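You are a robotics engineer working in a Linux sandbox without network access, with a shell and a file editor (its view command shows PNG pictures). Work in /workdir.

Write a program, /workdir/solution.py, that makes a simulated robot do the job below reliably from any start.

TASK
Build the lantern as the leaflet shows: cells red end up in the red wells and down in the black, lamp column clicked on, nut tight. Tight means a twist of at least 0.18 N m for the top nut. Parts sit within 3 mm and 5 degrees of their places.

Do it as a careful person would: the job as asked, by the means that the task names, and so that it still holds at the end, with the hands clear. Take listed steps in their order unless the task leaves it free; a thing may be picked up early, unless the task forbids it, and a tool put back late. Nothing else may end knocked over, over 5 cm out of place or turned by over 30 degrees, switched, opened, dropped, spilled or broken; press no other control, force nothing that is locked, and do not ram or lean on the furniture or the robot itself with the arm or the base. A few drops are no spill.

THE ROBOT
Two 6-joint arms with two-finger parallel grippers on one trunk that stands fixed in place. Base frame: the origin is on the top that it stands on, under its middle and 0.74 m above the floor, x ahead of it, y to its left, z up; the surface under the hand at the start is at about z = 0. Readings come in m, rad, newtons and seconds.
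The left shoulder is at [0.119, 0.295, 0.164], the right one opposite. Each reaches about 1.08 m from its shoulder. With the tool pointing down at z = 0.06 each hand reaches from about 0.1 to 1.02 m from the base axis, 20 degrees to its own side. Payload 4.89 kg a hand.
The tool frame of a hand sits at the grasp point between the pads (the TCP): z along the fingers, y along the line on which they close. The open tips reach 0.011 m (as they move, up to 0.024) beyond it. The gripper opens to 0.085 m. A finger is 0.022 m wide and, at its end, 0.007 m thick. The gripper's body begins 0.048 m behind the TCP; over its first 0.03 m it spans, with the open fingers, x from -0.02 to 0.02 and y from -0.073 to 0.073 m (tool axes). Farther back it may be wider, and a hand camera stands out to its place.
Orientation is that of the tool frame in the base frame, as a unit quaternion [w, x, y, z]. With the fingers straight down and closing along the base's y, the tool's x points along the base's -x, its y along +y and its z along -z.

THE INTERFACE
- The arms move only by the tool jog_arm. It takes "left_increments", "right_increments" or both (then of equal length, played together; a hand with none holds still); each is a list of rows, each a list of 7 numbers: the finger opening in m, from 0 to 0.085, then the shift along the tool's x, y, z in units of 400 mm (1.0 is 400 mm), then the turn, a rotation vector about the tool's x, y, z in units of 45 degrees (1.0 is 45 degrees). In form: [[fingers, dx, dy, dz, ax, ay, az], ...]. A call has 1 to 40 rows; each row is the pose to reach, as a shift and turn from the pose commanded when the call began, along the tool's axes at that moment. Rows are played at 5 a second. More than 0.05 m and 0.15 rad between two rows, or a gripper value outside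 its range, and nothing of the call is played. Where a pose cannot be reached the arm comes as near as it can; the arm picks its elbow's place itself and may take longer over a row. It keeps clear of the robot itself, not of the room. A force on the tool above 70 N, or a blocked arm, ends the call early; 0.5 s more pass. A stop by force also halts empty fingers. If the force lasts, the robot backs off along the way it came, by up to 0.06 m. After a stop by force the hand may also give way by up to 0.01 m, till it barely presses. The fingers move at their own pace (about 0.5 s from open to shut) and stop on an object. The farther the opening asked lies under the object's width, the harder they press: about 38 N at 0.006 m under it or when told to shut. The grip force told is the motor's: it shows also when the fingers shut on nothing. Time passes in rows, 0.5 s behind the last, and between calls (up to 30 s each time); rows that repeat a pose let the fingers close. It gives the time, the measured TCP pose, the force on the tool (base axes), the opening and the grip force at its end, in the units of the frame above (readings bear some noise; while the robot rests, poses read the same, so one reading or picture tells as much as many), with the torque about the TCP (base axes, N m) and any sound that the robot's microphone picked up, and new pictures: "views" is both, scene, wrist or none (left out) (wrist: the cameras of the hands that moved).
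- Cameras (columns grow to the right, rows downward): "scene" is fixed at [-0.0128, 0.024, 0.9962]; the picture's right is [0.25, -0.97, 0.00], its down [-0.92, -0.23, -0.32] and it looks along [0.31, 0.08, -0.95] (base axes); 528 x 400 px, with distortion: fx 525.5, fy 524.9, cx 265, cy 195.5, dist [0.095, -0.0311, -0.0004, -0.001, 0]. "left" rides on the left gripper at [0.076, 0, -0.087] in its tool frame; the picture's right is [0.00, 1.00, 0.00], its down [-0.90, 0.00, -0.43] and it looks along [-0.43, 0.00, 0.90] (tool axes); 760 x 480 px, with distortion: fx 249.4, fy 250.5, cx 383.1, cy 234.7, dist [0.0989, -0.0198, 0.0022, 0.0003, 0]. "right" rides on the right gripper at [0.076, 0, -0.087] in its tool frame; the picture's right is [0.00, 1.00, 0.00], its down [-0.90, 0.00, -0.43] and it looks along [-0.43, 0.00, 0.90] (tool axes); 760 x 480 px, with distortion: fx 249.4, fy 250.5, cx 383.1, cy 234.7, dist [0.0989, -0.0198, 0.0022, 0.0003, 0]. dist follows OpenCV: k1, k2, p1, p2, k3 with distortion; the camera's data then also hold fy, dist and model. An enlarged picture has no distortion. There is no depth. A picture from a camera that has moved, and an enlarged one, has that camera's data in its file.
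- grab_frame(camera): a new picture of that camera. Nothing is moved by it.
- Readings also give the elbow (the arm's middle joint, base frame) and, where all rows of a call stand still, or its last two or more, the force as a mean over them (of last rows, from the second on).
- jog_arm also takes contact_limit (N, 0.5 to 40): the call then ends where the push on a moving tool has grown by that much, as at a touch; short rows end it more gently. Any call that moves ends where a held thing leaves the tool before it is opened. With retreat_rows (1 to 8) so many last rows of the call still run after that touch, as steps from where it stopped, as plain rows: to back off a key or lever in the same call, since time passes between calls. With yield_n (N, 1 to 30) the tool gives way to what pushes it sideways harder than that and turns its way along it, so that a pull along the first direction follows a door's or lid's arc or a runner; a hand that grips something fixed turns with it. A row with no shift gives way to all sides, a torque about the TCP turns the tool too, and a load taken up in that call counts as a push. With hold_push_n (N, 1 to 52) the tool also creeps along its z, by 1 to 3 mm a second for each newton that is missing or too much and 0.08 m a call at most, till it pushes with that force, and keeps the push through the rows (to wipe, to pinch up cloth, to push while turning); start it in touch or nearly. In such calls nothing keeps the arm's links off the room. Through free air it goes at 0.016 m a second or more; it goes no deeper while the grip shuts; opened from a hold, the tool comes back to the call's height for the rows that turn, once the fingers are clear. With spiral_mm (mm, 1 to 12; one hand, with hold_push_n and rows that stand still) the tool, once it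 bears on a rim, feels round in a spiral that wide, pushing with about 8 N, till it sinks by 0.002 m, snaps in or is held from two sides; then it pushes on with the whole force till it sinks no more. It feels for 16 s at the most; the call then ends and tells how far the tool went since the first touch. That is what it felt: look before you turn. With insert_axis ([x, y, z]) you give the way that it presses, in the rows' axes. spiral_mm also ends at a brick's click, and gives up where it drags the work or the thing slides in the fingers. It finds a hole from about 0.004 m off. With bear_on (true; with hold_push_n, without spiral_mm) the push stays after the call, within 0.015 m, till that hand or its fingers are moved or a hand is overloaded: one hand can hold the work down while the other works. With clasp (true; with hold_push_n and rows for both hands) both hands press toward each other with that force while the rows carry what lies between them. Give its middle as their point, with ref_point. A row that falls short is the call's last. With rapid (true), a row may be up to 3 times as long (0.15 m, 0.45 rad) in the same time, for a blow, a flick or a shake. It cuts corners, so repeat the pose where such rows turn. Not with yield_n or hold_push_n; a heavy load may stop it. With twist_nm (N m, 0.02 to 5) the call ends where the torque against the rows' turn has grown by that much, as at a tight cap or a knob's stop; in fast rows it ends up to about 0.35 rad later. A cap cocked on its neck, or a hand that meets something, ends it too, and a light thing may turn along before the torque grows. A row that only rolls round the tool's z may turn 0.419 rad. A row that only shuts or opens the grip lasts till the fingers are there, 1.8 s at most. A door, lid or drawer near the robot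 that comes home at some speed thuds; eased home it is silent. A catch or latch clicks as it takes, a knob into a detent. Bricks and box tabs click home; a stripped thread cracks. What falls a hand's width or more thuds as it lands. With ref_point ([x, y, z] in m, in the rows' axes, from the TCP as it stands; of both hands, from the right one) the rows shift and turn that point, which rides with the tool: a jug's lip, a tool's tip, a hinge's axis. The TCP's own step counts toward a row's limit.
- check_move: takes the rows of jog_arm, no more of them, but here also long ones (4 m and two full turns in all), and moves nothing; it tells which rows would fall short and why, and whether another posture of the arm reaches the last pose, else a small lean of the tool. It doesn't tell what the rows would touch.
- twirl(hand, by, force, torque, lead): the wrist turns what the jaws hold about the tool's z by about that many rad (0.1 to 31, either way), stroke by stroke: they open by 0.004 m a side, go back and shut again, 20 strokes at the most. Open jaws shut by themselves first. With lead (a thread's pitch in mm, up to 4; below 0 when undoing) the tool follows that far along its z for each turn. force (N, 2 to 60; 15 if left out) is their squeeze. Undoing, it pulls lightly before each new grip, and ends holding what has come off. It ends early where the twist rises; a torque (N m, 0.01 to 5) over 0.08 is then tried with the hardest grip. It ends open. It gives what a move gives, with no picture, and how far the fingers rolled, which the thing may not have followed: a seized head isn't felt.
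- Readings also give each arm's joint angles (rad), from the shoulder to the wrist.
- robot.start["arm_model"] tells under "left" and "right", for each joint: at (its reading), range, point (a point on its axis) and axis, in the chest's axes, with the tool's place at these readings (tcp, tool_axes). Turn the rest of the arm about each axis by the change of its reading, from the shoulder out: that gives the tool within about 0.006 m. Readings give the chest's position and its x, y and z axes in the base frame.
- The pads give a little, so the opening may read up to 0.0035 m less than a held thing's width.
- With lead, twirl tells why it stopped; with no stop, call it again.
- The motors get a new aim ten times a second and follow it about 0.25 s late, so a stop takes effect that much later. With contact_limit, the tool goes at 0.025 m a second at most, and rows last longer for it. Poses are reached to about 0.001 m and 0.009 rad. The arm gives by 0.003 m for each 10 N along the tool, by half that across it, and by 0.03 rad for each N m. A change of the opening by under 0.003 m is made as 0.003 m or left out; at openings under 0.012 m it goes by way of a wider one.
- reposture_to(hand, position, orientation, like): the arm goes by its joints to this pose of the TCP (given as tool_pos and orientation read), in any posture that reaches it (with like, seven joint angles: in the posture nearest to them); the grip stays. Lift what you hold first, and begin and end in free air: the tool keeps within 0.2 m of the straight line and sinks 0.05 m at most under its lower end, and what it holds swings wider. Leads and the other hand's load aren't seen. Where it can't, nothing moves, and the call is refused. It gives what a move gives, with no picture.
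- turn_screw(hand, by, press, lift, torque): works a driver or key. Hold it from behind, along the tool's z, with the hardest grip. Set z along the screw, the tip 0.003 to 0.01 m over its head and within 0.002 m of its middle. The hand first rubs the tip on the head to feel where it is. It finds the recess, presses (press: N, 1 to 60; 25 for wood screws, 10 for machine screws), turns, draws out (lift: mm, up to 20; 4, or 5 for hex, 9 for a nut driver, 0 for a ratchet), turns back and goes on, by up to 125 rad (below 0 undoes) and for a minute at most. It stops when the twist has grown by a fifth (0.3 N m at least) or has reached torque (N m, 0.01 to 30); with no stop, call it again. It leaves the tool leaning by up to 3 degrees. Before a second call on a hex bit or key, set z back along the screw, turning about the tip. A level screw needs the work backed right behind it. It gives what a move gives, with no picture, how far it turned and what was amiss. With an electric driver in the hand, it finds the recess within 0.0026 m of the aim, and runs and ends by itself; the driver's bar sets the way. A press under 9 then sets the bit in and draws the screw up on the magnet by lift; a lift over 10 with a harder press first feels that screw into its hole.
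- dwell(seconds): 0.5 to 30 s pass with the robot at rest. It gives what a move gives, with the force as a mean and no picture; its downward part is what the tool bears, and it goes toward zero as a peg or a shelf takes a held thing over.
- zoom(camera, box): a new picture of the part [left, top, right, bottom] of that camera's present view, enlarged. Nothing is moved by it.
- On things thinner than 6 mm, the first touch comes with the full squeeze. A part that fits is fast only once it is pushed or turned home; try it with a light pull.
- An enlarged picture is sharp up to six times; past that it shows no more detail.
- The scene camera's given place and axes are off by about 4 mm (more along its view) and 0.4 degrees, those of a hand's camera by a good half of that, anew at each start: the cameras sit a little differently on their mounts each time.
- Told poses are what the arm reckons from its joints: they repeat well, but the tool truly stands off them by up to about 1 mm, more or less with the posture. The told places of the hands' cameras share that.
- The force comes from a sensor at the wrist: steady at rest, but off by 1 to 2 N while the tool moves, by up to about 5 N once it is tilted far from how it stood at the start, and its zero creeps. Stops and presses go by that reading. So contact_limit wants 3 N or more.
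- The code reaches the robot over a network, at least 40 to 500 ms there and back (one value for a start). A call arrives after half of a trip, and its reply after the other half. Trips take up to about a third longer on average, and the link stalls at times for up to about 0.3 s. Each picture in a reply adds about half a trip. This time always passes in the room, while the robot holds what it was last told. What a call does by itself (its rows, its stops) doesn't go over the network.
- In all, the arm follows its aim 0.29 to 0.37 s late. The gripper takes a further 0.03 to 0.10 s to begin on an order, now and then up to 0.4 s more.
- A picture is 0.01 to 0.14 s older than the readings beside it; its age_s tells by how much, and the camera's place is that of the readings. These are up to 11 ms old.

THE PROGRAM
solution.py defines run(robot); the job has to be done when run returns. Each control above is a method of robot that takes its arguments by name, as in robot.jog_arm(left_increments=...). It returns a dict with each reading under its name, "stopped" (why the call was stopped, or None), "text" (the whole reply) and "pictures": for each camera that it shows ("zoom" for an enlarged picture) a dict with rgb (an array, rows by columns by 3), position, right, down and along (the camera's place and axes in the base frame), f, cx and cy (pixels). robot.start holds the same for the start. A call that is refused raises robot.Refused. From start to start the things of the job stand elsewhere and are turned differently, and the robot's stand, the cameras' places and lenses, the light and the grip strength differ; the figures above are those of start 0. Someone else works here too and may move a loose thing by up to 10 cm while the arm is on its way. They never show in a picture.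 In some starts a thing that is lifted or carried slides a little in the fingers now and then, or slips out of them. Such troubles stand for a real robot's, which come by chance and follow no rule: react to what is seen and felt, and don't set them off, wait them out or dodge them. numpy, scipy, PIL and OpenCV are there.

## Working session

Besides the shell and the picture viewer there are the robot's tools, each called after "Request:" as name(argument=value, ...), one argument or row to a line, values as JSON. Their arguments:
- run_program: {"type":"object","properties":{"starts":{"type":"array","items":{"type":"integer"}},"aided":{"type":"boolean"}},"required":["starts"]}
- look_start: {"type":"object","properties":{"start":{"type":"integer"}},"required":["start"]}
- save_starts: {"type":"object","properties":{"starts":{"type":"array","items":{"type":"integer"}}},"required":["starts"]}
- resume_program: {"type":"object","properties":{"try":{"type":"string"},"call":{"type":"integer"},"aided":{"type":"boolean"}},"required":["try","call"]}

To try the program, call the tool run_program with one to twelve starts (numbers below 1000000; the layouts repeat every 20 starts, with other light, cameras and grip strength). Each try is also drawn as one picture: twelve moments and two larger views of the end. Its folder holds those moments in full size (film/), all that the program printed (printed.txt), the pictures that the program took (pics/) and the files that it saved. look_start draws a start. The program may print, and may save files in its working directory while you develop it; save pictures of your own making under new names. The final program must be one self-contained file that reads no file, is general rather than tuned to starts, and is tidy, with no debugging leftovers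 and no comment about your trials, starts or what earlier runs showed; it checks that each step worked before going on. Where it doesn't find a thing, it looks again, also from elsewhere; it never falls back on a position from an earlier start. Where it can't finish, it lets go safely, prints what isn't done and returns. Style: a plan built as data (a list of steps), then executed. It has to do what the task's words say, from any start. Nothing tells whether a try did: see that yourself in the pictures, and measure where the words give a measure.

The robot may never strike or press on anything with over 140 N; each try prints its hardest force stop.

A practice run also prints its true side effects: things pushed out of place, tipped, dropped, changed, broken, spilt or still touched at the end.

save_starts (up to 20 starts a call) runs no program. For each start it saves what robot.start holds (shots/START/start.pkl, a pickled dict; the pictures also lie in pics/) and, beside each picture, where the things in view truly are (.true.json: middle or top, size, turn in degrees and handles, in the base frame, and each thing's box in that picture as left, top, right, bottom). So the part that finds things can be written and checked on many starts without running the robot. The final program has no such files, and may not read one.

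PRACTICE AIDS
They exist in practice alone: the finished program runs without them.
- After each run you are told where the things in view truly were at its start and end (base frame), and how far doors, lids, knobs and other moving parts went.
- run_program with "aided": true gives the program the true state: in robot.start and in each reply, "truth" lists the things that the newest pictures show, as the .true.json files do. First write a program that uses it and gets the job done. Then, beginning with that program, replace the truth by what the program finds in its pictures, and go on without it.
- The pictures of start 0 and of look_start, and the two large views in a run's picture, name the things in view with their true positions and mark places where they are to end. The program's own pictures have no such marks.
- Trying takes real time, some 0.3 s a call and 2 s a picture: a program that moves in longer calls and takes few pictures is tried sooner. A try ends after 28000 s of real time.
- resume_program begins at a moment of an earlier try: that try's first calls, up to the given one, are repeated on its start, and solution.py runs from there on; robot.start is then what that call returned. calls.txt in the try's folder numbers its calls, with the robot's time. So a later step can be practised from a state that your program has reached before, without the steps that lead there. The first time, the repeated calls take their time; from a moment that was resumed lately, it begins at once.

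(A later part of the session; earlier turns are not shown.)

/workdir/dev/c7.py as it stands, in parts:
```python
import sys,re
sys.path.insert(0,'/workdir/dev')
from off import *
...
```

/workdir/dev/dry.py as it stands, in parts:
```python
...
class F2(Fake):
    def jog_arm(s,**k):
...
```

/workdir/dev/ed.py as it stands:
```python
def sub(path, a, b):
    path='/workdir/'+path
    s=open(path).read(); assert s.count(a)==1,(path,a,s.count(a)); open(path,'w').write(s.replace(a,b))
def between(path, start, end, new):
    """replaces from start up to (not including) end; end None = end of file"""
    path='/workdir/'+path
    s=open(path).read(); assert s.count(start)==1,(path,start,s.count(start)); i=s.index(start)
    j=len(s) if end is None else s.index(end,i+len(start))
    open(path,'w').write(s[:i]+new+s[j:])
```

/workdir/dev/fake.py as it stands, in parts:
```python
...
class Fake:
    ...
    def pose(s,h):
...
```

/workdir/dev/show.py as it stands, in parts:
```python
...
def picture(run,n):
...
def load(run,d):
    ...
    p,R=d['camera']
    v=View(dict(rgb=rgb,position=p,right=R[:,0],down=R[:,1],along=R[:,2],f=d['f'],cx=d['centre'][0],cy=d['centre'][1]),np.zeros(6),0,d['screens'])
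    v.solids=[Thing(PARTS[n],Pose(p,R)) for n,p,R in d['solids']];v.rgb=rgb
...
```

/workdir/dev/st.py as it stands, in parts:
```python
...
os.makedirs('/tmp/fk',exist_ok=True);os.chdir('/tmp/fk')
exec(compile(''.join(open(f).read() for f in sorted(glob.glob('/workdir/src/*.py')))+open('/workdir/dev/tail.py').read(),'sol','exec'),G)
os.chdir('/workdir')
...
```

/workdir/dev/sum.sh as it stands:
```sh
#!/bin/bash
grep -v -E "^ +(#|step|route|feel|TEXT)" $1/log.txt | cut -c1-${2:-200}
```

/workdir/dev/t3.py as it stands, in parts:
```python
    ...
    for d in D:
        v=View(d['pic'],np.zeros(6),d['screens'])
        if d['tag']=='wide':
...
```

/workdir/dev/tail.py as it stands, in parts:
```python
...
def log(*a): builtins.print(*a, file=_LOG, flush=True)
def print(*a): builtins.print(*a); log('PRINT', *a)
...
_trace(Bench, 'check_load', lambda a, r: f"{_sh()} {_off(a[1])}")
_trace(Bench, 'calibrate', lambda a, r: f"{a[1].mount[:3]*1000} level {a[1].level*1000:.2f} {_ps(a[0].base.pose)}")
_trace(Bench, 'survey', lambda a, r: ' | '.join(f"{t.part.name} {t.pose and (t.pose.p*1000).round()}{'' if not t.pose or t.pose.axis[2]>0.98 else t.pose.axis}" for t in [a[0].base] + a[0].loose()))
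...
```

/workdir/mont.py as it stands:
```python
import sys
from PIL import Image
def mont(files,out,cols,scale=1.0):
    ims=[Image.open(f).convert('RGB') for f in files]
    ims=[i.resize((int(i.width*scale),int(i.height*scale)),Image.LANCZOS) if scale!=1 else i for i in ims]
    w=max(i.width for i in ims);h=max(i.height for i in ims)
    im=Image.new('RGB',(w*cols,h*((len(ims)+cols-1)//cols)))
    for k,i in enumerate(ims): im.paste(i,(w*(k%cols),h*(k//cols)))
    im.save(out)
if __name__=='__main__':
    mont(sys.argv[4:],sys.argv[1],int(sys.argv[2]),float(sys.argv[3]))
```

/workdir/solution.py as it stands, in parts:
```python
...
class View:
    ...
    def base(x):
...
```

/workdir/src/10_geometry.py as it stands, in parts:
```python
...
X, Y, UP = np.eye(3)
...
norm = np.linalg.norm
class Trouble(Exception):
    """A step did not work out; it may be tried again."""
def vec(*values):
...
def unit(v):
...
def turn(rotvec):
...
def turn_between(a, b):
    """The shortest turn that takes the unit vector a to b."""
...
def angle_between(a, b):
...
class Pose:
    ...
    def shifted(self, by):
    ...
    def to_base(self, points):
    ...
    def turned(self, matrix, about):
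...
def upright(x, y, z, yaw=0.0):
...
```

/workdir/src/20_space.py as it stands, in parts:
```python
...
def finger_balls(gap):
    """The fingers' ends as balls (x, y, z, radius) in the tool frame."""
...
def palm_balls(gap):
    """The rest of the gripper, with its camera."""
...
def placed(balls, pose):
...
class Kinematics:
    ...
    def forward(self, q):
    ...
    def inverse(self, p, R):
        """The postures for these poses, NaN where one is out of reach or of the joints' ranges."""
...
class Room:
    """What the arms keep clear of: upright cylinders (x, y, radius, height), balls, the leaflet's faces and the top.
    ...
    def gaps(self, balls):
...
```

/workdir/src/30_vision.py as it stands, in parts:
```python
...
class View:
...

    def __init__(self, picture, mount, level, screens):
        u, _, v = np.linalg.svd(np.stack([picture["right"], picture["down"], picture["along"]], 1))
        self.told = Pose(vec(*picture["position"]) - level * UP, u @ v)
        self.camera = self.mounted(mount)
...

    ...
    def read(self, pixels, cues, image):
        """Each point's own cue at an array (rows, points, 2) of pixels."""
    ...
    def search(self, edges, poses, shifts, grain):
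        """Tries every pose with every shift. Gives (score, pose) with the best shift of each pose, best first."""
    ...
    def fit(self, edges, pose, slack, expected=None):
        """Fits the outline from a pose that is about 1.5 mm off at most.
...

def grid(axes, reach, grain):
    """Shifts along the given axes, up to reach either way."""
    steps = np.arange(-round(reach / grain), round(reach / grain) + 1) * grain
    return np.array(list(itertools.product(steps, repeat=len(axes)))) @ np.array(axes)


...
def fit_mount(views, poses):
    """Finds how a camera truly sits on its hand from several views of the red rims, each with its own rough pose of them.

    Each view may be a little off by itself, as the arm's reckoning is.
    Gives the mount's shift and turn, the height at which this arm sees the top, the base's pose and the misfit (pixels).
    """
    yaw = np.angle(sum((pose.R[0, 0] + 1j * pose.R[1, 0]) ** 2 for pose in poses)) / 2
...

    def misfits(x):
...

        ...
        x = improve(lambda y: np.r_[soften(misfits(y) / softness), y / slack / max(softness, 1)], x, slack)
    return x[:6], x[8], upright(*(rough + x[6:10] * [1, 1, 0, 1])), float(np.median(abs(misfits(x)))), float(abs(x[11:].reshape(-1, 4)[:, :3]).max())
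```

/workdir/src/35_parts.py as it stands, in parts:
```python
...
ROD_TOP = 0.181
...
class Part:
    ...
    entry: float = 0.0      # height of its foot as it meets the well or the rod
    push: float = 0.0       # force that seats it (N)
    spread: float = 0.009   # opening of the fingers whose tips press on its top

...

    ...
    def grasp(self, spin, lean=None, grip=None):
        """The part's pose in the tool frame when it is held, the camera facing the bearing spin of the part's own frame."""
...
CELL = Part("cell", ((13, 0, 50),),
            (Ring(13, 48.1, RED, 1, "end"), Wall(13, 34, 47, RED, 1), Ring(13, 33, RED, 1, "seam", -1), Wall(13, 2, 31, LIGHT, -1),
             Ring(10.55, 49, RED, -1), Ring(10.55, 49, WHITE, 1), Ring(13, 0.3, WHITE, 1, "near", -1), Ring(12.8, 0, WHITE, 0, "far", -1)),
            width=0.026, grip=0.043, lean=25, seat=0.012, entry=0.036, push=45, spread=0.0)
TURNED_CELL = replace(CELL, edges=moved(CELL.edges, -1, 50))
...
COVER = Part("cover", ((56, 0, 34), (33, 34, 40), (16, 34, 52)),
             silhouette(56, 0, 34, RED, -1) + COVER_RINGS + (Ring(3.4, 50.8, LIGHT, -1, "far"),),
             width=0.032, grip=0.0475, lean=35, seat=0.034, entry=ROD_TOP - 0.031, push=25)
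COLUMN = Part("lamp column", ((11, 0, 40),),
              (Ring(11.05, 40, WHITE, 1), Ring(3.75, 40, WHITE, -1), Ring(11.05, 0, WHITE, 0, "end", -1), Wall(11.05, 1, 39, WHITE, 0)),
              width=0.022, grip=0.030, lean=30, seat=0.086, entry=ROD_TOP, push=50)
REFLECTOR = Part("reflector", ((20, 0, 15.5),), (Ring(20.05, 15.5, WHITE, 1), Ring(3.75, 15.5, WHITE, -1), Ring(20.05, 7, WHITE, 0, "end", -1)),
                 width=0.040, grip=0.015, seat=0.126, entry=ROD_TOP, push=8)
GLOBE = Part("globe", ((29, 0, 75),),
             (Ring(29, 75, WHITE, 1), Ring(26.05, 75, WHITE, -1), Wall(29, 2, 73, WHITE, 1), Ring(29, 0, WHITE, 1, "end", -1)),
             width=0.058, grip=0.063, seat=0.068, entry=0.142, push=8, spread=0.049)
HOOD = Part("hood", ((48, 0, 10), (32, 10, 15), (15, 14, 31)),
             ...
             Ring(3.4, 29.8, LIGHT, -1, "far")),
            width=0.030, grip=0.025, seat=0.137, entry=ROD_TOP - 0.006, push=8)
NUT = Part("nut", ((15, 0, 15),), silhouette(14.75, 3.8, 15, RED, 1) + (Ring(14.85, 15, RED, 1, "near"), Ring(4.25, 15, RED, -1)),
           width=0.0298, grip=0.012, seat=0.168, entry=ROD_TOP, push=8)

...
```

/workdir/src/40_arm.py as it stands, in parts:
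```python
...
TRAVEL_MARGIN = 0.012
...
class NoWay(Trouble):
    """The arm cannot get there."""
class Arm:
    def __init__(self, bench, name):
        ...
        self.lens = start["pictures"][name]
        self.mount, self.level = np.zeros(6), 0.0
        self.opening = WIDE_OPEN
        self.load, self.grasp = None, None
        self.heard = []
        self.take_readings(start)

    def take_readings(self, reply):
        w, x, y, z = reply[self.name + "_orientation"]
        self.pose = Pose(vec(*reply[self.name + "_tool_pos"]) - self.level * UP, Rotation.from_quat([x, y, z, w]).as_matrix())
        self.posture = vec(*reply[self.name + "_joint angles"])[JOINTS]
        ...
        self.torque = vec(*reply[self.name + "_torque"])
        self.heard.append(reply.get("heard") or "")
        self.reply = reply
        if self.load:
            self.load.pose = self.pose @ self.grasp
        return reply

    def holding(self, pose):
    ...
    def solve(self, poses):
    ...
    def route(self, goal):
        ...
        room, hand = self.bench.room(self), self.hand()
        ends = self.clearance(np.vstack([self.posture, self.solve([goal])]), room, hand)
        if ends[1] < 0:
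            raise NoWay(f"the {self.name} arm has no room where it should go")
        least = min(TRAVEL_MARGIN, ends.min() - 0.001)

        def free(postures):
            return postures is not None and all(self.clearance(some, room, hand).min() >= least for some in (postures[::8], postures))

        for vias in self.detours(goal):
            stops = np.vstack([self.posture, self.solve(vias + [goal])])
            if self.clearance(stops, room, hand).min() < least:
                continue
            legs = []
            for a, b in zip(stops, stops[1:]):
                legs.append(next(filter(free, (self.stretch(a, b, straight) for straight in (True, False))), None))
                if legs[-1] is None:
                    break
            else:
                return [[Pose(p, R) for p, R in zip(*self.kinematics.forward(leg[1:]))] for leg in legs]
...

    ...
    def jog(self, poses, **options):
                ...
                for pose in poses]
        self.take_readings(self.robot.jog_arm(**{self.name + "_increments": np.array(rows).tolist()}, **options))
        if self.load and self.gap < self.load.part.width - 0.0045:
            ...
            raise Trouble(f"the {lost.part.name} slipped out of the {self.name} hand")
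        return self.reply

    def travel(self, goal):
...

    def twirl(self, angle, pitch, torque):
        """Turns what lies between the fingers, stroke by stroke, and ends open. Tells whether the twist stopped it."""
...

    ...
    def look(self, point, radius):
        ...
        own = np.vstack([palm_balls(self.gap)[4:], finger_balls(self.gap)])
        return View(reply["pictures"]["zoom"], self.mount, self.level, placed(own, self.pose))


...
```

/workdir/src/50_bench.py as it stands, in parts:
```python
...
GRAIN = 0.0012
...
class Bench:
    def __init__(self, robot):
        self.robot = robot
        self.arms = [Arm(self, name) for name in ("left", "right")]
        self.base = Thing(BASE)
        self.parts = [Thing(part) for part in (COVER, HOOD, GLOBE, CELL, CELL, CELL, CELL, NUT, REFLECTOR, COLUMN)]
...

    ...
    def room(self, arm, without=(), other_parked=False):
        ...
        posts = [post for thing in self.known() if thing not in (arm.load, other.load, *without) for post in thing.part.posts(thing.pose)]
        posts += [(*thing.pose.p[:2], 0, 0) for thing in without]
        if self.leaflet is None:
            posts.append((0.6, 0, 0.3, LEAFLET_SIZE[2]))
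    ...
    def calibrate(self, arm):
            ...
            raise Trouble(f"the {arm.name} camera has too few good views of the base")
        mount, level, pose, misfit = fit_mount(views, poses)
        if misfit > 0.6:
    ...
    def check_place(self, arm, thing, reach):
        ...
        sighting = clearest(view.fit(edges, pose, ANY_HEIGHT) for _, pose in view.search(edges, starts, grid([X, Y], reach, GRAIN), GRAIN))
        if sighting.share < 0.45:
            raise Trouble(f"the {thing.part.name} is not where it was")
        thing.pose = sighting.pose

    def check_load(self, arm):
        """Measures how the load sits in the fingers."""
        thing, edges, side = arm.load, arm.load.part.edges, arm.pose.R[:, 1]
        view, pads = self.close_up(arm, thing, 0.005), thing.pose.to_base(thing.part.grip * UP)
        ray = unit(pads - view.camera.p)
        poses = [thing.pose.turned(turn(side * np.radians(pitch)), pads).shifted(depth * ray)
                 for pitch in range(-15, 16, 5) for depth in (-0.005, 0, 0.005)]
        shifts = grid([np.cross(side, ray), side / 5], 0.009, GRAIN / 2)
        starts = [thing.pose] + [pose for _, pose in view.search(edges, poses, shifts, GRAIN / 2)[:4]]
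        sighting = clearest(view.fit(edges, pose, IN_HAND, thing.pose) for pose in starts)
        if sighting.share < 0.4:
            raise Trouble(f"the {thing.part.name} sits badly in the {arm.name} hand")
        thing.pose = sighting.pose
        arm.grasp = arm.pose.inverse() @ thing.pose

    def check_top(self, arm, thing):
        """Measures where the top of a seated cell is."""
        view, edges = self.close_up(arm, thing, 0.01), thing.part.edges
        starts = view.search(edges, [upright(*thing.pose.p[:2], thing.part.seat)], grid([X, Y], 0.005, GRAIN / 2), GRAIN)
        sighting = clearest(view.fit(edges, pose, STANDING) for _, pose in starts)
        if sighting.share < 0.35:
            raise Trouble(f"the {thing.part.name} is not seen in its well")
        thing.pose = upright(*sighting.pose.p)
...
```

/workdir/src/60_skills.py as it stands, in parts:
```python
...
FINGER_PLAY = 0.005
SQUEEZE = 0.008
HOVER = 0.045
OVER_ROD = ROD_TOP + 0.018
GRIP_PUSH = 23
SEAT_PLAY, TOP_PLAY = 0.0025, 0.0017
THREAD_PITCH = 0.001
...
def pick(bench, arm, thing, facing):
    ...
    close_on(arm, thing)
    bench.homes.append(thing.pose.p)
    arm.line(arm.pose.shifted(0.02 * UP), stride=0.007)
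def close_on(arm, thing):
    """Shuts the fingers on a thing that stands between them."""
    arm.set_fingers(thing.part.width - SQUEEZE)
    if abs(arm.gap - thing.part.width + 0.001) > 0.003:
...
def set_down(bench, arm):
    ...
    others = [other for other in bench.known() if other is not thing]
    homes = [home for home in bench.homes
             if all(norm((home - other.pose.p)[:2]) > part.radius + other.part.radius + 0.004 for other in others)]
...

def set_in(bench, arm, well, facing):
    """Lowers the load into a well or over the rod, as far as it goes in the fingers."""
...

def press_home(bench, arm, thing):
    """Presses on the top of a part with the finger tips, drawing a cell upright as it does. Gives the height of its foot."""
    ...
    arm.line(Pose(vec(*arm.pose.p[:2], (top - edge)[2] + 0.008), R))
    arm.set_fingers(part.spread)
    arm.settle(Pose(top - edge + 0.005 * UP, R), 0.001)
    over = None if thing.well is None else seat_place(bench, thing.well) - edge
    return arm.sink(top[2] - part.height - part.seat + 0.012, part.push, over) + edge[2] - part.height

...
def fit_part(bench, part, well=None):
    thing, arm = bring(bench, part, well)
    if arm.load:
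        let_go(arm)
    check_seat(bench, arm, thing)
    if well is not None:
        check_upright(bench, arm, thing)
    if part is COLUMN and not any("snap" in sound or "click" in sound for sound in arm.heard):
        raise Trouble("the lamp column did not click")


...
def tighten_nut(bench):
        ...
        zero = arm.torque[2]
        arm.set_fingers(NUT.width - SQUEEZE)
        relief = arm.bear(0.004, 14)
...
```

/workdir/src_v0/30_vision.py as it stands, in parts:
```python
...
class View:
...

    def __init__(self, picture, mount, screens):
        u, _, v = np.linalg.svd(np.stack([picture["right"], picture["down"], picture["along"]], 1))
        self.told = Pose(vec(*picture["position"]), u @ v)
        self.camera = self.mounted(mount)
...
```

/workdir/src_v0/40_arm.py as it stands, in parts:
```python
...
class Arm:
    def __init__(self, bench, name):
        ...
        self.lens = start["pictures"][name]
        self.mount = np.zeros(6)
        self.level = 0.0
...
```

View /workdir/start0/pics/000_scene.png

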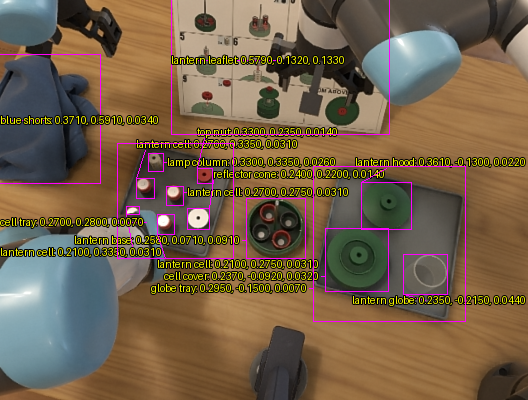

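```bash
cd /workdir/dev && cat > /tmp/e1.py <<'E'
import sys; sys.path.insert(0,'/workdir/dev')
from ed import *
# --- calibration without level
sub('src/30_vision.py','''    Gives the mount's shift and turn, the height at which this arm sees the top, the base's pose and the misfit (pixels).
''','''    Gives the mount's shift and turn, the base's pose, and whether the views agree.
''')
between('src/30_vision.py','    return x[:6], x[8], upright','\n\n','''    agree = np.median(abs(misfits(x))) < 0.6 and abs(x[11:].reshape(-1, 4)[:, :3]).max() < 0.0013
    return x[:6], upright(*(rough + x[6:10] * [1, 1, 0, 1])), agree''')
sub('src/30_vision.py','def __init__(self, picture, mount, level, screens):','def __init__(self, picture, mount, screens):')
sub('src/30_vision.py','Pose(vec(*picture["position"]) - level * UP, u @ v)','Pose(vec(*picture["position"]), u @ v)')
sub('src/40_arm.py','self.mount, self.level = np.zeros(6), 0.0','self.mount = np.zeros(6)')
sub('src/40_arm.py','vec(*reply[self.name + "_tool_pos"]) - self.level * UP','vec(*reply[self.name + "_tool_pos"])')
sub('src/40_arm.py','self.mount, self.level, placed','self.mount, placed')
sub('src/40_arm.py','        self.reply = reply\n','')
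sub('src/40_arm.py','''        self.take_readings(self.robot.jog_arm(**{self.name + "_increments": np.array(rows).tolist()}, **options))''',
 '''        reply = self.take_readings(self.robot.jog_arm(**{self.name + "_increments": np.array(rows).tolist()}, **options))''')
sub('src/40_arm.py','        return self.reply\n','        return reply\n')
between('src/50_bench.py','        mount, level, pose, misfit','\n\n','''        mount, pose, agree = fit_mount(views, poses)
        if not agree:
            raise Trouble(f"the {arm.name} camera's views of the base do not agree")
        arm.mount, self.base.pose = mount, pose''')
sub('dev/tail.py',' level {a[1].level*1000:.2f}','')
sub('dev/show.py','np.zeros(6),0,d','np.zeros(6),d')
# --- route
between('src/40_arm.py','        ends = self.clearance(np.vstack([self.posture, self.solve([goal])])','            legs = []','''        ends = self.clearance(np.vstack([self.posture, self.solve([goal])]), room, hand)
        if ends[1] < 0:
            raise NoWay(f"the {self.name} arm has no room where it should go")

        def clear(postures):
            """The margin holds all the way, except near an end that has less room itself."""
            away = norm(self.kinematics.forward(postures)[0][:, None] - [self.pose.p, goal.p], axis=2)
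            wanted = np.minimum(TRAVEL_MARGIN, (ends - 0.001 + 0.1 * away).min(1))
            return (self.clearance(postures, room, hand) >= wanted).all()

        def free(postures):
            return postures is not None and clear(postures[::8]) and clear(postures)

        for vias in self.detours(goal):
            stops = np.vstack([self.posture, self.solve(vias + [goal])])
            if not clear(stops):
                continue
''')
E
python3 /tmp/e1.py; tail -5 ../src/30_vision.py | cat -A | cut -c1-100
```

```text
        x = improve(lambda y: np.r_[soften(misfits(y) / softness), y / slack / max(softness, 1)], x,
    agree = np.median(abs(misfits(x))) < 0.6 and abs(x[11:].reshape(-1, 4)[:, :3]).max() < 0.0013$
    return x[:6], upright(*(rough + x[6:10] * [1, 1, 0, 1])), agree$
$
$
```

```bash
cd /workdir && dev/sum.sh runs/022_start3 190 | head -150
```

```text
STATE 0 raise the hands
route left 1 legs cpu0.0
route right 1 legs cpu0.0
STATE 4 find the leaflet
find_leaflet [536. 100.   0.] tilt[0. 0.] cpu2.2
STATE 6 find the parts
survey base [317.  24.  -0.] | cover [ 285. -138.    6.] | hood [ 409. -176.    6.] | globe [ 283. -262.    6.] | cell [320. 220.   6.] | cell [260. 219.   6.] | cell [260. 279.   6.] | cell
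   TRUTH n base[315.  22.][  0. 181.]t0y73.0
STATE 15 calibrate the left camera
  !! calibrate the left camera has too few good views of the base
PRINT calibrate the left camera: the left camera has too few good views of the base
start_over
  survey base [367.   6.  -0.] | cover [ 285. -138.    6.] | hood [ 409. -176.    6.] | globe [ 283. -261.    6.] | cell [260. 219.   6.] | cell [260. 279.   6.] | cell [320. 219.   6.] | ce
calibrate left [-0.61 -0.31 -4.77] level -0.01 [365.1    3.79   0.  ] tilt[0. 0.] cpu0.9
route left 1 legs cpu0.0
   TRUTH n base[365.   4.][  0. 181.]t0y74.0
STATE 48 calibrate the right camera
calibrate right [-2.54  1.4   1.68] level 0.20 [364.92   4.34   0.  ] tilt[0. 0.] cpu0.9
route right 1 legs cpu0.0
   TRUTH n base[365.   4.][  0. 181.]t0y74.0
STATE 61 cell into the first red well, red end up
fetch cell 0
  pick right cell 110.883
    check_place right cell 0.015 pic#64 share 1.00 [258.16 278.78   5.97] tilt[ 0.01 -0.  ] cpu0.1
    check_place right cell 0.004 pic#67 share 0.87 [258.24 278.77   6.41] tilt[ 0.01 -0.  ] cpu0.1
set_in right 0 110.883
  check_base right 0.012 pic#71 share 0.90 [364.71   3.99   0.  ] tilt[0. 0.] yaw -61.0 cpu0.2
  check_load right pic#72 share 0.84 off[ 0.28 -0.77  0.59] rot[ 0.8   0.05 -0.16] cpu0.3
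  check_base right pic#75 share 0.84 [365.15   5.     0.  ] tilt[0. 0.] yaw -60.9 cpu0.2
  check_load right pic#76 share 0.77 off[ 0.04 -0.8   0.37] rot[ 0.9   0.09 -0.16] cpu0.3
  check_load right pic#79 share 0.76 off[ 0.24 -0.9   1.09] rot[ 0.92  0.02 -0.16] cpu0.3
  sink right 0.033 23 70.2 [378.54 -20.42  12.27] tilt[ 0.   -0.17] cpu0.0
let_go right
  sink right 0.012 45 87.8 None cpu0.0
press_home right cell foot 11.1 cpu0.0
check_base right pic#108 share 0.85 [364.27   3.41   0.  ] tilt[0. 0.] yaw -61.3 cpu0.2
check_top right cell pic#109 share 0.96 off [0.04 0.17] cpu0.0
   TRUTH n base[365.   4.][  0. 181.]t0y74.0 | n cell[379. -22.][12. 62.]t0y-145.0
STATE 110 cell into the second red well, red end up
fetch cell 180
  pick right cell -61.298
    check_place right cell 0.015 pic#113 share 0.92 [257.65 217.81   6.12] tilt[-0. -0.] cpu0.1
    check_place right cell 0.004 pic#116 share 0.87 [257.73 217.5    6.22] tilt[-0. -0.] cpu0.1
set_in right 180 -61.298
  check_base right 0.012 pic#120 share 0.97 [364.17   4.19   0.  ] tilt[0. 0.] yaw -61.3 cpu0.2
  check_load right pic#121 share 0.83 off[-0.06 -1.09 -0.2 ] rot[ 1.08  0.61 -0.04] cpu0.3
  check_base right pic#124 share 0.85 [363.95   3.38   0.  ] tilt[0. 0.] yaw -61.2 cpu0.2
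  check_load right pic#125 share 0.76 off[ 0.15 -1.09  0.74] rot[ 1.2   0.5  -0.04] cpu0.3
  check_load right pic#128 share 0.74 off[ 0.23 -1.    0.06] rot[ 1.13  0.45 -0.04] cpu0.3
  sink right 0.033 23 68.9 [350.1   29.07   9.91] tilt[-0.43  0.03] cpu0.1
let_go right
  sink right 0.01 45 87.8 None cpu0.0
press_home right cell foot 11.1 cpu0.0
check_base right pic#165 share 0.96 [364.14   4.33   0.  ] tilt[0. 0.] yaw -61.5 cpu0.2
check_top right cell pic#166 share 0.96 off [0.14 0.05] cpu0.0
   TRUTH n base[364.   4.][  0. 181.]t0y74.0 | n cell[378. -21.][12. 62.]t0y-145.0 | n cell[350.  30.][12. 62.]t1y164.0
STATE 167 cell into the first black well, red end down
fetch cell 90
  pick right cell 90.0
    check_place right cell 0.015 pic#170 share 1.00 [318.25 218.8    5.9 ] tilt[ 0.01 -0.  ] cpu0.1
    check_place right cell 0.004 pic#173 share 0.92 [318.64 219.06   6.43] tilt[ 0.01 -0.  ] cpu0.1
  turn_over right left
    meeting right left [279.49 153.05 163.94][ 0.26  0.89 -0.37] [314.59 210.84 158.45][-0.53 -0.79 -0.31] cpu0.6
    check_load right pic#179 share 0.81 off[ 0.34 -0.82  1.02] rot[ 0.13  0.16 -0.24] cpu0.3
set_in left 90 -151.481
  check_base left 0.012 pic#190 share 0.93 [364.39   3.71   0.  ] tilt[0. 0.] yaw -61.4 cpu0.2
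  check_load left pic#191 share 0.85 off[ 2.53 -0.16  0.3 ] rot[-0.4   1.36  0.05] cpu0.3
  check_base left pic#194 share 0.84 [363.97   4.26   0.  ] tilt[0. 0.] yaw -61.5 cpu0.2
  check_load left pic#195 share 0.83 off[ 2.28 -0.57  0.78] rot[-0.4   1.49  0.05] cpu0.2
  check_load left pic#198 share 0.76 off[ 2.43 -0.42  0.29] rot[-0.37  1.39  0.05] cpu0.2
  sink left 0.033 23 68.7 [389.44  17.5   10.01] tilt[-0.02  0.31] cpu0.0
let_go left
  sink left 0.01 45 88.2 None cpu0.0
press_home left cell foot 11.6 cpu0.0
check_base left pic#225 share 0.90 [365.11   3.64   0.  ] tilt[0. 0.] yaw -61.6 cpu0.2
check_top left cell pic#226 share 0.82 off [ 0.04 -0.01] cpu0.1
   TRUTH n base[365.   4.][  0. 181.]t0y74.0 | n cell[379. -21.][12. 62.]t0y-145.0 | n cell[351.  30.][12. 62.]t1y164.0 | n cell[391.  18.][12. 62.]t179y164.0
STATE 227 cell into the second black well, red end down
fetch cell 270
  pick right cell 90.0
    check_place right cell 0.015 pic#231 share 0.99 [318.08 279.25   5.96] tilt[0.01 0.  ] cpu0.1
    check_place right cell 0.004 pic#234 share 0.89 [318.19 279.36   6.54] tilt[0.01 0.  ] cpu0.1
  turn_over right left
    meeting right left [279.02 213.4  163.54][ 0.26  0.9  -0.36] [314.35 271.33 158.45][-0.53 -0.79 -0.31] cpu0.6
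    check_load right pic#240 share 0.75 off[-0.75 -1.36  0.89] rot[-0.02  0.53  0.09] cpu0.2
set_in left 270 28.445
  check_base left 0.012 pic#249 share 0.94 [364.48   3.54   0.  ] tilt[0. 0.] yaw -61.5 cpu0.3
  check_load left pic#250 share 0.84 off[ 1.82 -0.83  0.08] rot[-0.24  0.11 -0.35] cpu0.2
  check_base left pic#253 share 0.91 [365.06   3.46   0.  ] tilt[0. 0.] yaw -61.5 cpu0.2
  check_load left pic#254 share 0.82 off[ 2.31 -0.73  0.8 ] rot[-0.36  1.75 -0.35] cpu0.2
  check_load left pic#257 share 0.73 off[ 2.2  -0.27  0.27] rot[-0.52  1.85 -0.34] cpu0.3
  sink left 0.033 23 78.3 [339.68 -10.15  19.76] tilt[-0.2   0.21] cpu0.0
let_go left
  sink left 0.02 45 88.5 None cpu0.0
press_home left cell foot 11.9 cpu0.0
check_base left pic#290 share 0.92 [364.93   3.56   0.  ] tilt[0. 0.] yaw -61.5 cpu0.2
check_top left cell pic#291 share 0.78 off [-0.08 -0.59] cpu0.1
   TRUTH n base[365.   4.][  0. 181.]t0y73.0 | n cell[379. -21.][12. 62.]t0y-145.0 | n cell[351.  30.][12. 62.]t1y164.0 | n cell[339. -10.][12. 63.]t178y14.0 | n cell[391.  18.][12. 62.]t180
STATE 292 cover over the cells
fetch cover
  pick left cover
    check_place left cover 0.015 pic#295 share 0.78 [ 286.3  -142.69    6.47] tilt[-0.  0.] cpu0.1
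    check_place left cover 0.004 pic#298 share 0.64 [ 286.48 -142.88    6.56] tilt[-0.  0.] cpu0.1
set_in left
  check_base left 0.012 pic#302 share 0.93 [364.82   3.62   0.  ] tilt[0. 0.] yaw -61.2 cpu0.2
   pic#303 share 0.33
    !! check_load the cover sits badly in the left hand
  !! set_in the cover sits badly in the left hand
PRINT cover over the cells: the cover sits badly in the left hand
start_over
  set_down left
    let_go left
  survey base [365.   4.  -0.] | cover [ 286. -142.    6.] | hood [ 410. -180.    6.] | globe [ 284. -264.    6.] | nut [378. 178.   6.] | reflector [288. 163.   6.] | lamp column [378. 278.
fetch cover
  pick left cover
    check_place left cover 0.015 pic#320 share 0.77 [ 286.06 -143.32    6.65] tilt[-0.  0.] cpu0.1
    check_place left cover 0.004 pic#323 share 0.63 [ 286.   -143.46    6.93] tilt[-0.  0.] cpu0.1
set_in left
  check_base left 0.012 pic#327 share 0.93 [364.79   3.84   0.  ] tilt[0. 0.] yaw -61.2 cpu0.2
  check_load left pic#328 share 0.65 off[-0.5  -0.56 -0.69] rot[-0.17 -0.95  0.35] cpu0.3
  check_load left pic#331 share 0.67 off[-0.59 -0.55  0.07] rot[ 0.09 -1.22  0.35] cpu0.3
  sink left 0.125 23 96.5 [364.32   3.33  34.93] tilt[-0.28 -0.19] cpu0.0
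let_go left
  sink left 0.013 25 112.2 None cpu0.0
press_home left cover foot 33.7 cpu0.0
   TRUTH n base[365.   4.][  0. 181.]t0y74.0 | n cell[379. -21.][12. 62.]t0y-145.0 | n cell[351.  30.][12. 62.]t0y164.0 | n cell[340. -10.][12. 63.]t178y15.0 | n cell[391.  18.][12. 62.]t180
STATE 349 lamp column clicked on
fetch lamp column
  pick right lamp column
    check_place right lamp column 0.015 pic#353 share 0.98 [377.57 278.19   6.7 ] tilt[ 0. -0.] cpu0.1
    check_place right lamp column 0.004 pic#356 share 0.93 [377.7  277.88   6.74] tilt[ 0.01 -0.01] cpu0.1
set_in right
  check_base right 0.012 pic#361 share 0.88 [364.     3.61   0.  ] tilt[0. 0.] yaw -61.7 cpu0.0
  check_load right pic#362 share 0.86 off[ 0.36 -0.82  0.01] rot[0.25 0.28 0.15] cpu0.2
  check_load right pic#365 share 0.88 off[ 0.12 -0.96  0.26] rot[0.2  0.34 0.15] cpu0.2
  sink right 0.104 23 131.9 [364.84   3.63  86.74] tilt[-0.25 -0.39] cpu0.0
let_go right
  sink right 0.013 50 152.1 None cpu0.0
press_home right lamp column foot 85.4 cpu0.0
   TRUTH n base[365.   5.][  0. 181.]t0y74.0 | n cell[379. -21.][12. 62.]t0y-145.0 | n cell[351.  30.][12. 62.]t0y164.0 | n cell[340. -10.][12. 63.]t178y15.0 | n cell[391.  18.][12. 62.]t180
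STATE 388 reflector on the column
fetch reflector
  pick right reflector
    check_place right reflector 0.015 pic#391 share 0.99 [288.53 163.3    6.4 ] tilt[0. 0.] cpu0.1
    check_place right reflector 0.004 pic#394 share 0.98 [288.77 163.41   6.56] tilt[0. 0.] cpu0.1
set_in right
  check_base right 0.012 pic#398 share 0.77 [364.65   3.94   0.  ] tilt[0. 0.] yaw -61.7 cpu0.0
  check_load right pic#399 share 0.76 off[ 0.76 -0.33 -0.43] rot[ 0.24  0.03 -0.13] cpu0.2
  check_load right pic#402 share 0.80 off[ 0.7  -0.96 -0.2 ] rot[ 0.24  0.04 -0.13] cpu0.2
  sink right 0.064 8 157.9 [365.33   4.16 126.51] tilt[0.01 0.02] cpu0.0
```

```bash
cd /workdir && python3 - <<'E'
import re,glob,numpy as np
for f in sorted(glob.glob('runs/022_start*/log.txt')):
    L=open(f).read().split('\n')
    step=None;rows=[]
    for i,l in enumerate(L):
        if l.startswith('STATE'): step=l.split(' ',2)[2]
        m=re.match(r'\s+#(\d+) .* p\[(.*?)\] F\[(.*?)\]',l)
        if m: rows.append((np.array(m[2].split(),float),np.array(m[3].split(),float)))
        if 'check_load' in l: rows=[]
        m=re.match(r'\s+sink \w+ \S+ \S+ (\S+) \[(.*?)\]',l)
        if m and not step.startswith('cell'):
            foot=float(m[2].split()[2]); dz=foot-rows[-1][0][2]
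            print(f[9:16],step[:9],' '.join(f"{p[2]+dz:.1f}:{F[2]-rows[0][1][2]:.0f}" for p,F in rows[1:]))
E
```

```text
start1/ cover ove 35.3:2 35.1:11 35.1:19 34.6:21 33.4:21 32.1:20 32.0:24 32.2:2
start1/ lamp colu 183.7:0 183.9:0 88.7:1 88.3:12 87.4:18 87.3:23 87.4:1
start1/ reflector 126.8:2 126.8:6 126.8:8 126.8:2
start1/ globe on  145.2:-1 143.8:-0 146.0:-0 144.5:-0 69.6:1 69.6:6 69.6:8 69.6:2
start3/ cover ove 35.1:1 34.8:8 34.7:19 34.6:23 34.9:1
start3/ lamp colu 184.1:0 184.2:-0 183.9:0 184.2:-0 88.1:2 87.9:11 86.7:16 86.5:23 86.7:1
start3/ reflector 126.2:0 126.2:8 126.5:-0
start3/ globe on  144.2:0 69.7:1 69.6:5 69.5:9 69.6:1
start3/ hood on t 178.2:-1 177.9:-0 177.8:-0 138.0:1 138.0:4 137.7:6 137.7:10 137.8:0
start3/ nut run d 183.6:0 184.4:0 183.2:0 184.3:-0 177.6:-0 177.4:0 174.0:0 174.0:4 174.0:9 174.1:-0
start5/ cover ove 152.5:1 153.3:0 153.2:-0 152.7:-0 35.2:2 35.1:14 35.0:22 35.1:2
start5/ lamp colu 87.9:1 87.7:12 86.7:17 86.6:21 86.5:23 86.7:2
start5/ reflector 127.0:1 126.9:6 126.9:9 127.0:1
start5/ globe on  145.2:0 145.1:0 144.7:-0 144.8:0 69.6:2 69.6:5 69.5:9 69.5:1
start5/ hood on t 138.2:2 138.2:7 138.2:9 138.2:2
start5/ nut run d 184.2:0 183.9:0 183.9:0 183.7:0 174.4:2 174.4:6 174.4:10 174.5:1
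start9/ cover ove 152.5:1 153.2:0 153.1:-0 152.9:-0 150.3:-0 146.5:1 48.6:-1 44.5:1 34.6:-1 33.8:12 33.7:19 33.3:23 33.4:0
start9/ lamp colu 183.6:0 184.4:0 184.3:-0 183.4:-1 179.6:-0 175.2:1 87.8:2 87.6:14 86.4:19 86.4:22 86.5:1
start9/ reflector 132.1:-2 130.0:0 126.9:1 127.0:4 126.9:10 127.1:1
start9/ globe on  144.9:-0 145.1:-0 144.6:-0 145.2:-0 69.2:1 69.1:5 69.1:8 69.1:1
start9/ hood on t 178.0:-0 178.0:-0 177.9:0 178.2:-0 139.5:1 139.6:5 139.4:7 139.2:10 139.3:1
start9/ nut run d 183.9:-0 183.9:-0 184.4:-0 184.4:-0 180.6:-0 179.6:2 176.4:-0 174.5:1 174.6:4 174.5:10 174.7:0
```

```bash
cd /workdir && ls runs/022_start7 runs/022_start7/film | head -40; python3 mont.py m.png 2 1 runs/022_start7/pics/$(ls runs/022_start7/pics | grep zoom.png | head -1) runs/022_start7/pics/$(ls runs/022_start7/pics | grep zoom.png | sed -n 2p) start0/pics/000_left.png start0/pics/000_right.png; grep -n "survey" runs/022_start*/log.txt | sed 's/.*cpu/cpu/' | head -20 | tr '\n' ' '
```

```text
runs/022_start7:
calls.txt
film
film.png
log.txt
pics
printed.txt
solution.py
states.pkl
views.pkl

runs/022_start7/film:
00_0s.png
01_36s.png
02_57s.png
03_86s.png
04_110s.png
05_131s.png
06_178s.png
07_209s.png
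08_279s.png
09_363s.png
10_428s.png
11_516s.png
cpu16.4 cpu5.0 cpu5.1 cpu5.1 cpu5.6 cpu16.9 cpu15.6 cpu13.5 cpu16.8 cpu5.5 cpu5.5 cpu16.8 cpu15.4 cpu15.3 cpu14.8 cpu12.8 cpu13.0 cpu13.4 cpu16.6 cpu14.1 
```

View /workdir/m.png

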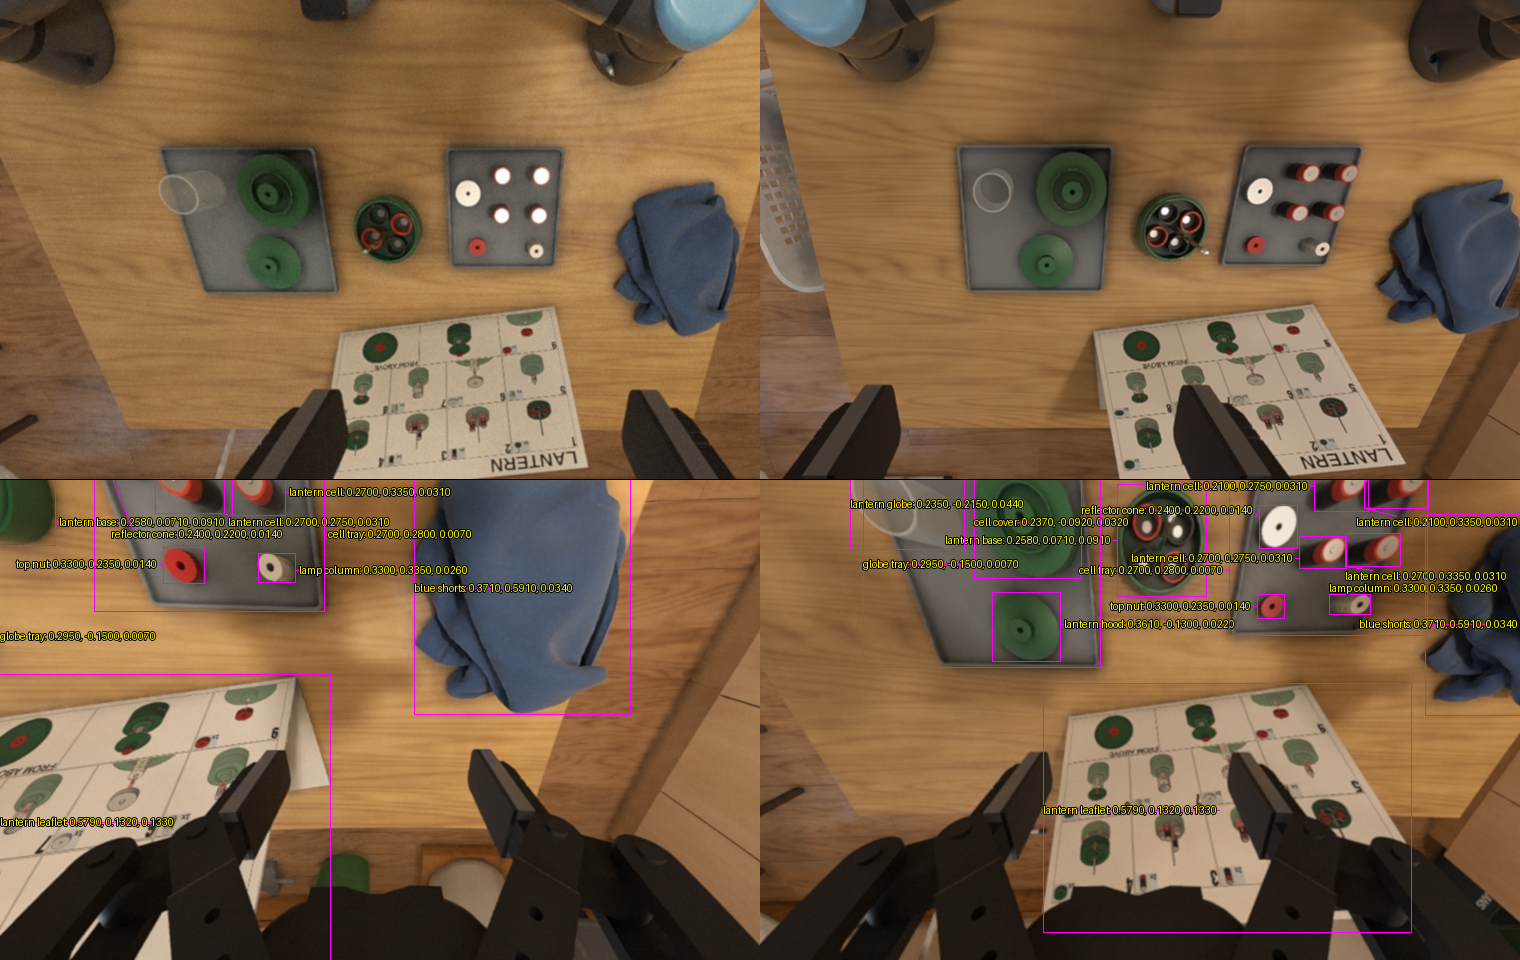

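```bash
cd /workdir/dev && cat > /tmp/e2.py <<'E'
import sys; sys.path.insert(0,'/workdir/dev')
from ed import *
V,P,A,B,S,L='src/30_vision.py','src/35_parts.py','src/40_arm.py','src/50_bench.py','src/60_skills.py','src/70_plan.py'
between(V,'def grid(','\n\n\n','''def grid(axes, reach, grain):
    """Shifts along the given axes, up to reach (one for all, or one for each) either way."""
    counts = np.round(np.broadcast_to(reach, len(axes)) / grain)
    return grain * np.array(list(itertools.product(*(np.arange(-count, count + 1) for count in counts)))) @ np.array(axes)''')
sub(P,'''    push: float = 0.0       # force that seats it (N)
''','''    snug: float = 0.0       # a light push takes its foot below this height if it has gone in
    push: float = 0.0       # force that seats it (N)
''')
sub(P,'entry=0.036, push=45','entry=0.036, snug=0.0342, push=45')
sub(P,'entry=ROD_TOP - 0.031, push=25','entry=ROD_TOP - 0.031, snug=0.045, push=25')
sub(P,'entry=ROD_TOP, push=50','entry=ROD_TOP, snug=0.1, push=50')
sub(P,'seat=0.126, entry=ROD_TOP, push=8','seat=0.126, entry=ROD_TOP, snug=0.131, push=8')
sub(P,'entry=0.142, push=8','entry=0.142, snug=0.0725, push=8')
sub(P,'entry=ROD_TOP - 0.006, push=8','entry=ROD_TOP - 0.006, snug=0.142, push=8')
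sub(P,'seat=0.168, entry=ROD_TOP, push=8','seat=0.168, entry=ROD_TOP, snug=0.1785, push=8')
sub(A,'''    def twirl(self''','''    def feel_round(self, force):
        """Feels in a small spiral for the way down, pushing with this force."""
        self.jog([self.pose] * 2, spiral_mm=4, hold_push_n=force, insert_axis=(-self.pose.R[2]).tolist())

    def twirl(self''')
# --- bench
sub(B,'''        posts += [(*thing.pose.p[:2], 0, 0) for thing in without]
''','''        posts += [(*place[:2], 0, 0) for place in [thing.pose.p for thing in without] + [home for home, _ in self.homes]]
''')
between(B,'    def check_load','    def check_top','''    def check_load(self, arm):
        """Measures how the load sits in the fingers."""
        thing, edges, side = arm.load, arm.load.part.edges, arm.pose.R[:, 1]
        view, pads = self.close_up(arm, thing, 0.008), thing.pose.to_base(thing.part.grip * UP)
        ray = unit(pads - view.camera.p)
        poses = [thing.pose.turned(turn(side * np.radians(pitch)), pads).shifted(depth * ray)
                 for pitch in range(-39, 40, 3) for depth in (-0.005, 0, 0.005)]
        starts = [pose for _, pose in view.search(edges, poses, grid([np.cross(side, ray), side], [0.012, 0.0012], GRAIN / 2), GRAIN / 2)[:4]]
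        sighting = clearest(view.fit(edges, pose, IN_HAND, thing.pose) for pose in [thing.pose] + starts)
        slid = clearest(view.fit(edges, pose, IN_HAND) for pose in starts)
        if slid.share > sighting.share + 0.1:
            sighting = slid
        if sighting.share < 0.4:
            raise Trouble(f"the {thing.part.name} is not clearly seen in the {arm.name} hand")
        thing.pose = sighting.pose
        arm.grasp = arm.pose.inverse() @ thing.pose

''')
# --- skills
sub(S,'SQUEEZE = 0.008\n','')
sub(S,'GRIP_PUSH = 23\n','LIGHT_PUSH, GRIP_PUSH = 8, 23\nSLIDE_LIMIT, PITCH_LIMIT = 0.006, 7\n')
sub(S,'arm.set_fingers(thing.part.width - SQUEEZE)','arm.set_fingers(0)')
sub(S,'arm.set_fingers(NUT.width - SQUEEZE)','arm.set_fingers(0)')
sub(S,'bench.homes.append(thing.pose.p)','bench.homes.append((thing.pose.p, max(part.radius, 0.025)))')
between(S,'    homes = [home for home in bench.homes','    grips = ','''    homes = [home for home, radius in bench.homes if radius >= part.radius
             and all(norm((home - other.pose.p)[:2]) > part.radius + other.part.radius + 0.004 for other in others)]
''')
between(S,'def set_in(','def press_home','''def check_grip(bench, arm):
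    """Measures how the load sits in the fingers, and makes sure that it has not slid too far to be fitted."""
    bench.check_load(arm)
    part = arm.load.part
    slide = part.grasp(0).inverse() @ arm.grasp
    if norm(slide.to_base(part.grip * UP) - part.grip * UP) > SLIDE_LIMIT or angle_between(slide.axis, UP) > PITCH_LIMIT:
        raise Trouble(f"the {part.name} has slid in the {arm.name} hand")


def lower(bench, arm, well, force):
    """Lowers the load towards its seat until it takes this force."""
    thing = arm.load
    over = None if well is None else arm.holding(Pose(seat_place(bench, well), turn_between(thing.pose.axis, UP) @ thing.pose.R)).p
    arm.sink(thing.pose.p[2] - thing.part.seat + 0.006, force, over)


def set_in(bench, arm, well, facing):
    """Sets the load into a well or over the rod, as far as a light push takes it."""
    thing, part = arm.load, arm.load.part

    def at(height):
        return arm.holding(upright(*seat_place(bench, well)[:2], height, np.radians(facing)))

    arm.travel(at(OVER_ROD))
    bench.check_base(arm, 0.012)
    check_grip(bench, arm)
    arm.line(at(OVER_ROD))
    if well is not None:
        arm.line(at(part.seat + part.height + 0.018))
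        bench.check_base(arm)
        check_grip(bench, arm)
        arm.line(at(thing.pose.p[2]))
    arm.line(at(part.entry + 0.008))
    check_grip(bench, arm)
    arm.settle(at(part.entry + 0.003))
    arm.heard.clear()
    lower(bench, arm, well, LIGHT_PUSH)
    if thing.pose.p[2] > part.snug:
        arm.feel_round(LIGHT_PUSH)
        lower(bench, arm, well, LIGHT_PUSH)
    if thing.pose.p[2] > part.snug:
        raise Trouble(f"the {part.name} does not go in")
    thing.fitted, thing.well = True, well


''')
sub(S,'''    if arm.load:
        let_go(arm)
    check_seat(bench, arm, thing)
''','''    if arm.load:
        highest = thing.pose.p[2]
        if well is not None:
            lower(bench, arm, well, GRIP_PUSH)
        let_go(arm)
        thing.pose.p[2] = highest
    check_seat(bench, arm, thing)
''')
sub(S,'''    arm.set_fingers(part.spread)
''','''    arm.set_fingers(part.spread)
    if arm.gap > part.spread + 0.004:
        raise Trouble(f"the {part.name} stands higher than it should")
''')
E
python3 /tmp/e2.py && cd .. && ./build.sh dev dev/p1.py && python3 - <<'E'
import sys; sys.path.insert(0,'/workdir/dev')
from st import *
globals().update({k:v for k,v in G.items() if not k.startswith('__')})
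# hand clearance from the rod against pitch in hand
for part in (CELL,COVER,COLUMN,REFLECTOR,GLOBE,HOOD,NUT):
    out=[]
    for d in (-12,-7,0,7,12):
        g=part.grasp(0,part.lean+d).inverse()
        x=-0.0291 if part is CELL else 0
        c=min(Room(np.array([(0,0,0.003,0.181),(0,0,0.056,0.041)]),np.array([[9,9,9,0.]]),np.zeros((0,4))).gaps(placed(np.vstack([palm_balls(part.width),finger_balls(part.width)]),upright(x,0,z-0.005)@g)[None])[0] for z in np.linspace(part.seat,0.2,30))
        out.append(round(c*1000,1))
    print(part.name,out)
E
```

```text
1639 solution.py
cell [np.float64(-10.1), np.float64(0.8), np.float64(0.2), np.float64(-0.4), np.float64(-0.8)]
cover [np.float64(-3.9), np.float64(0.8), np.float64(11.2), np.float64(13.0), np.float64(13.0)]
lamp column [np.float64(7.0), np.float64(7.1), np.float64(7.4), np.float64(7.9), np.float64(8.0)]
reflector [np.float64(16.0), np.float64(16.1), np.float64(16.5), np.float64(16.1), np.float64(16.0)]
globe [np.float64(11.5), np.float64(9.9), np.float64(9.1), np.float64(9.9), np.float64(11.5)]
hood [np.float64(11.1), np.float64(11.2), np.float64(11.6), np.float64(11.2), np.float64(11.1)]
nut [np.float64(11.9), np.float64(11.9), np.float64(11.9), np.float64(11.9), np.float64(11.9)]
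```

```bash
cd /workdir/dev && cat > /tmp/e3.py <<'E'
import sys; sys.path.insert(0,'/workdir/dev')
from ed import *
V,P,A,B,S,L='src/30_vision.py','src/35_parts.py','src/40_arm.py','src/50_bench.py','src/60_skills.py','src/70_plan.py'
sub(S,'SLIDE_LIMIT, PITCH_LIMIT = 0.006, 7','SLIDE_LIMIT, PITCH_LIMIT = 0.0055, 6')
sub(A,'        self.heard = []\n','')
sub(A,'self.heard.append(','self.bench.heard.append(')
sub(B,'''        self.robot = robot
''','''        self.robot = robot
        self.heard = []
''')
sub(S,'arm.heard.clear()','bench.heard.clear()')
sub(S,'in arm.heard)','in bench.heard)')
sub(B,'''        if sighting.share < 0.45:
            raise Trouble("the base is not where it was")''','''        if sighting.share < 0.35:
            raise Trouble("the base is not where it was")''')
E
python3 /tmp/e3.py && cd .. && ./build.sh dev dev/p1.py
```

```text
1639 solution.py
```

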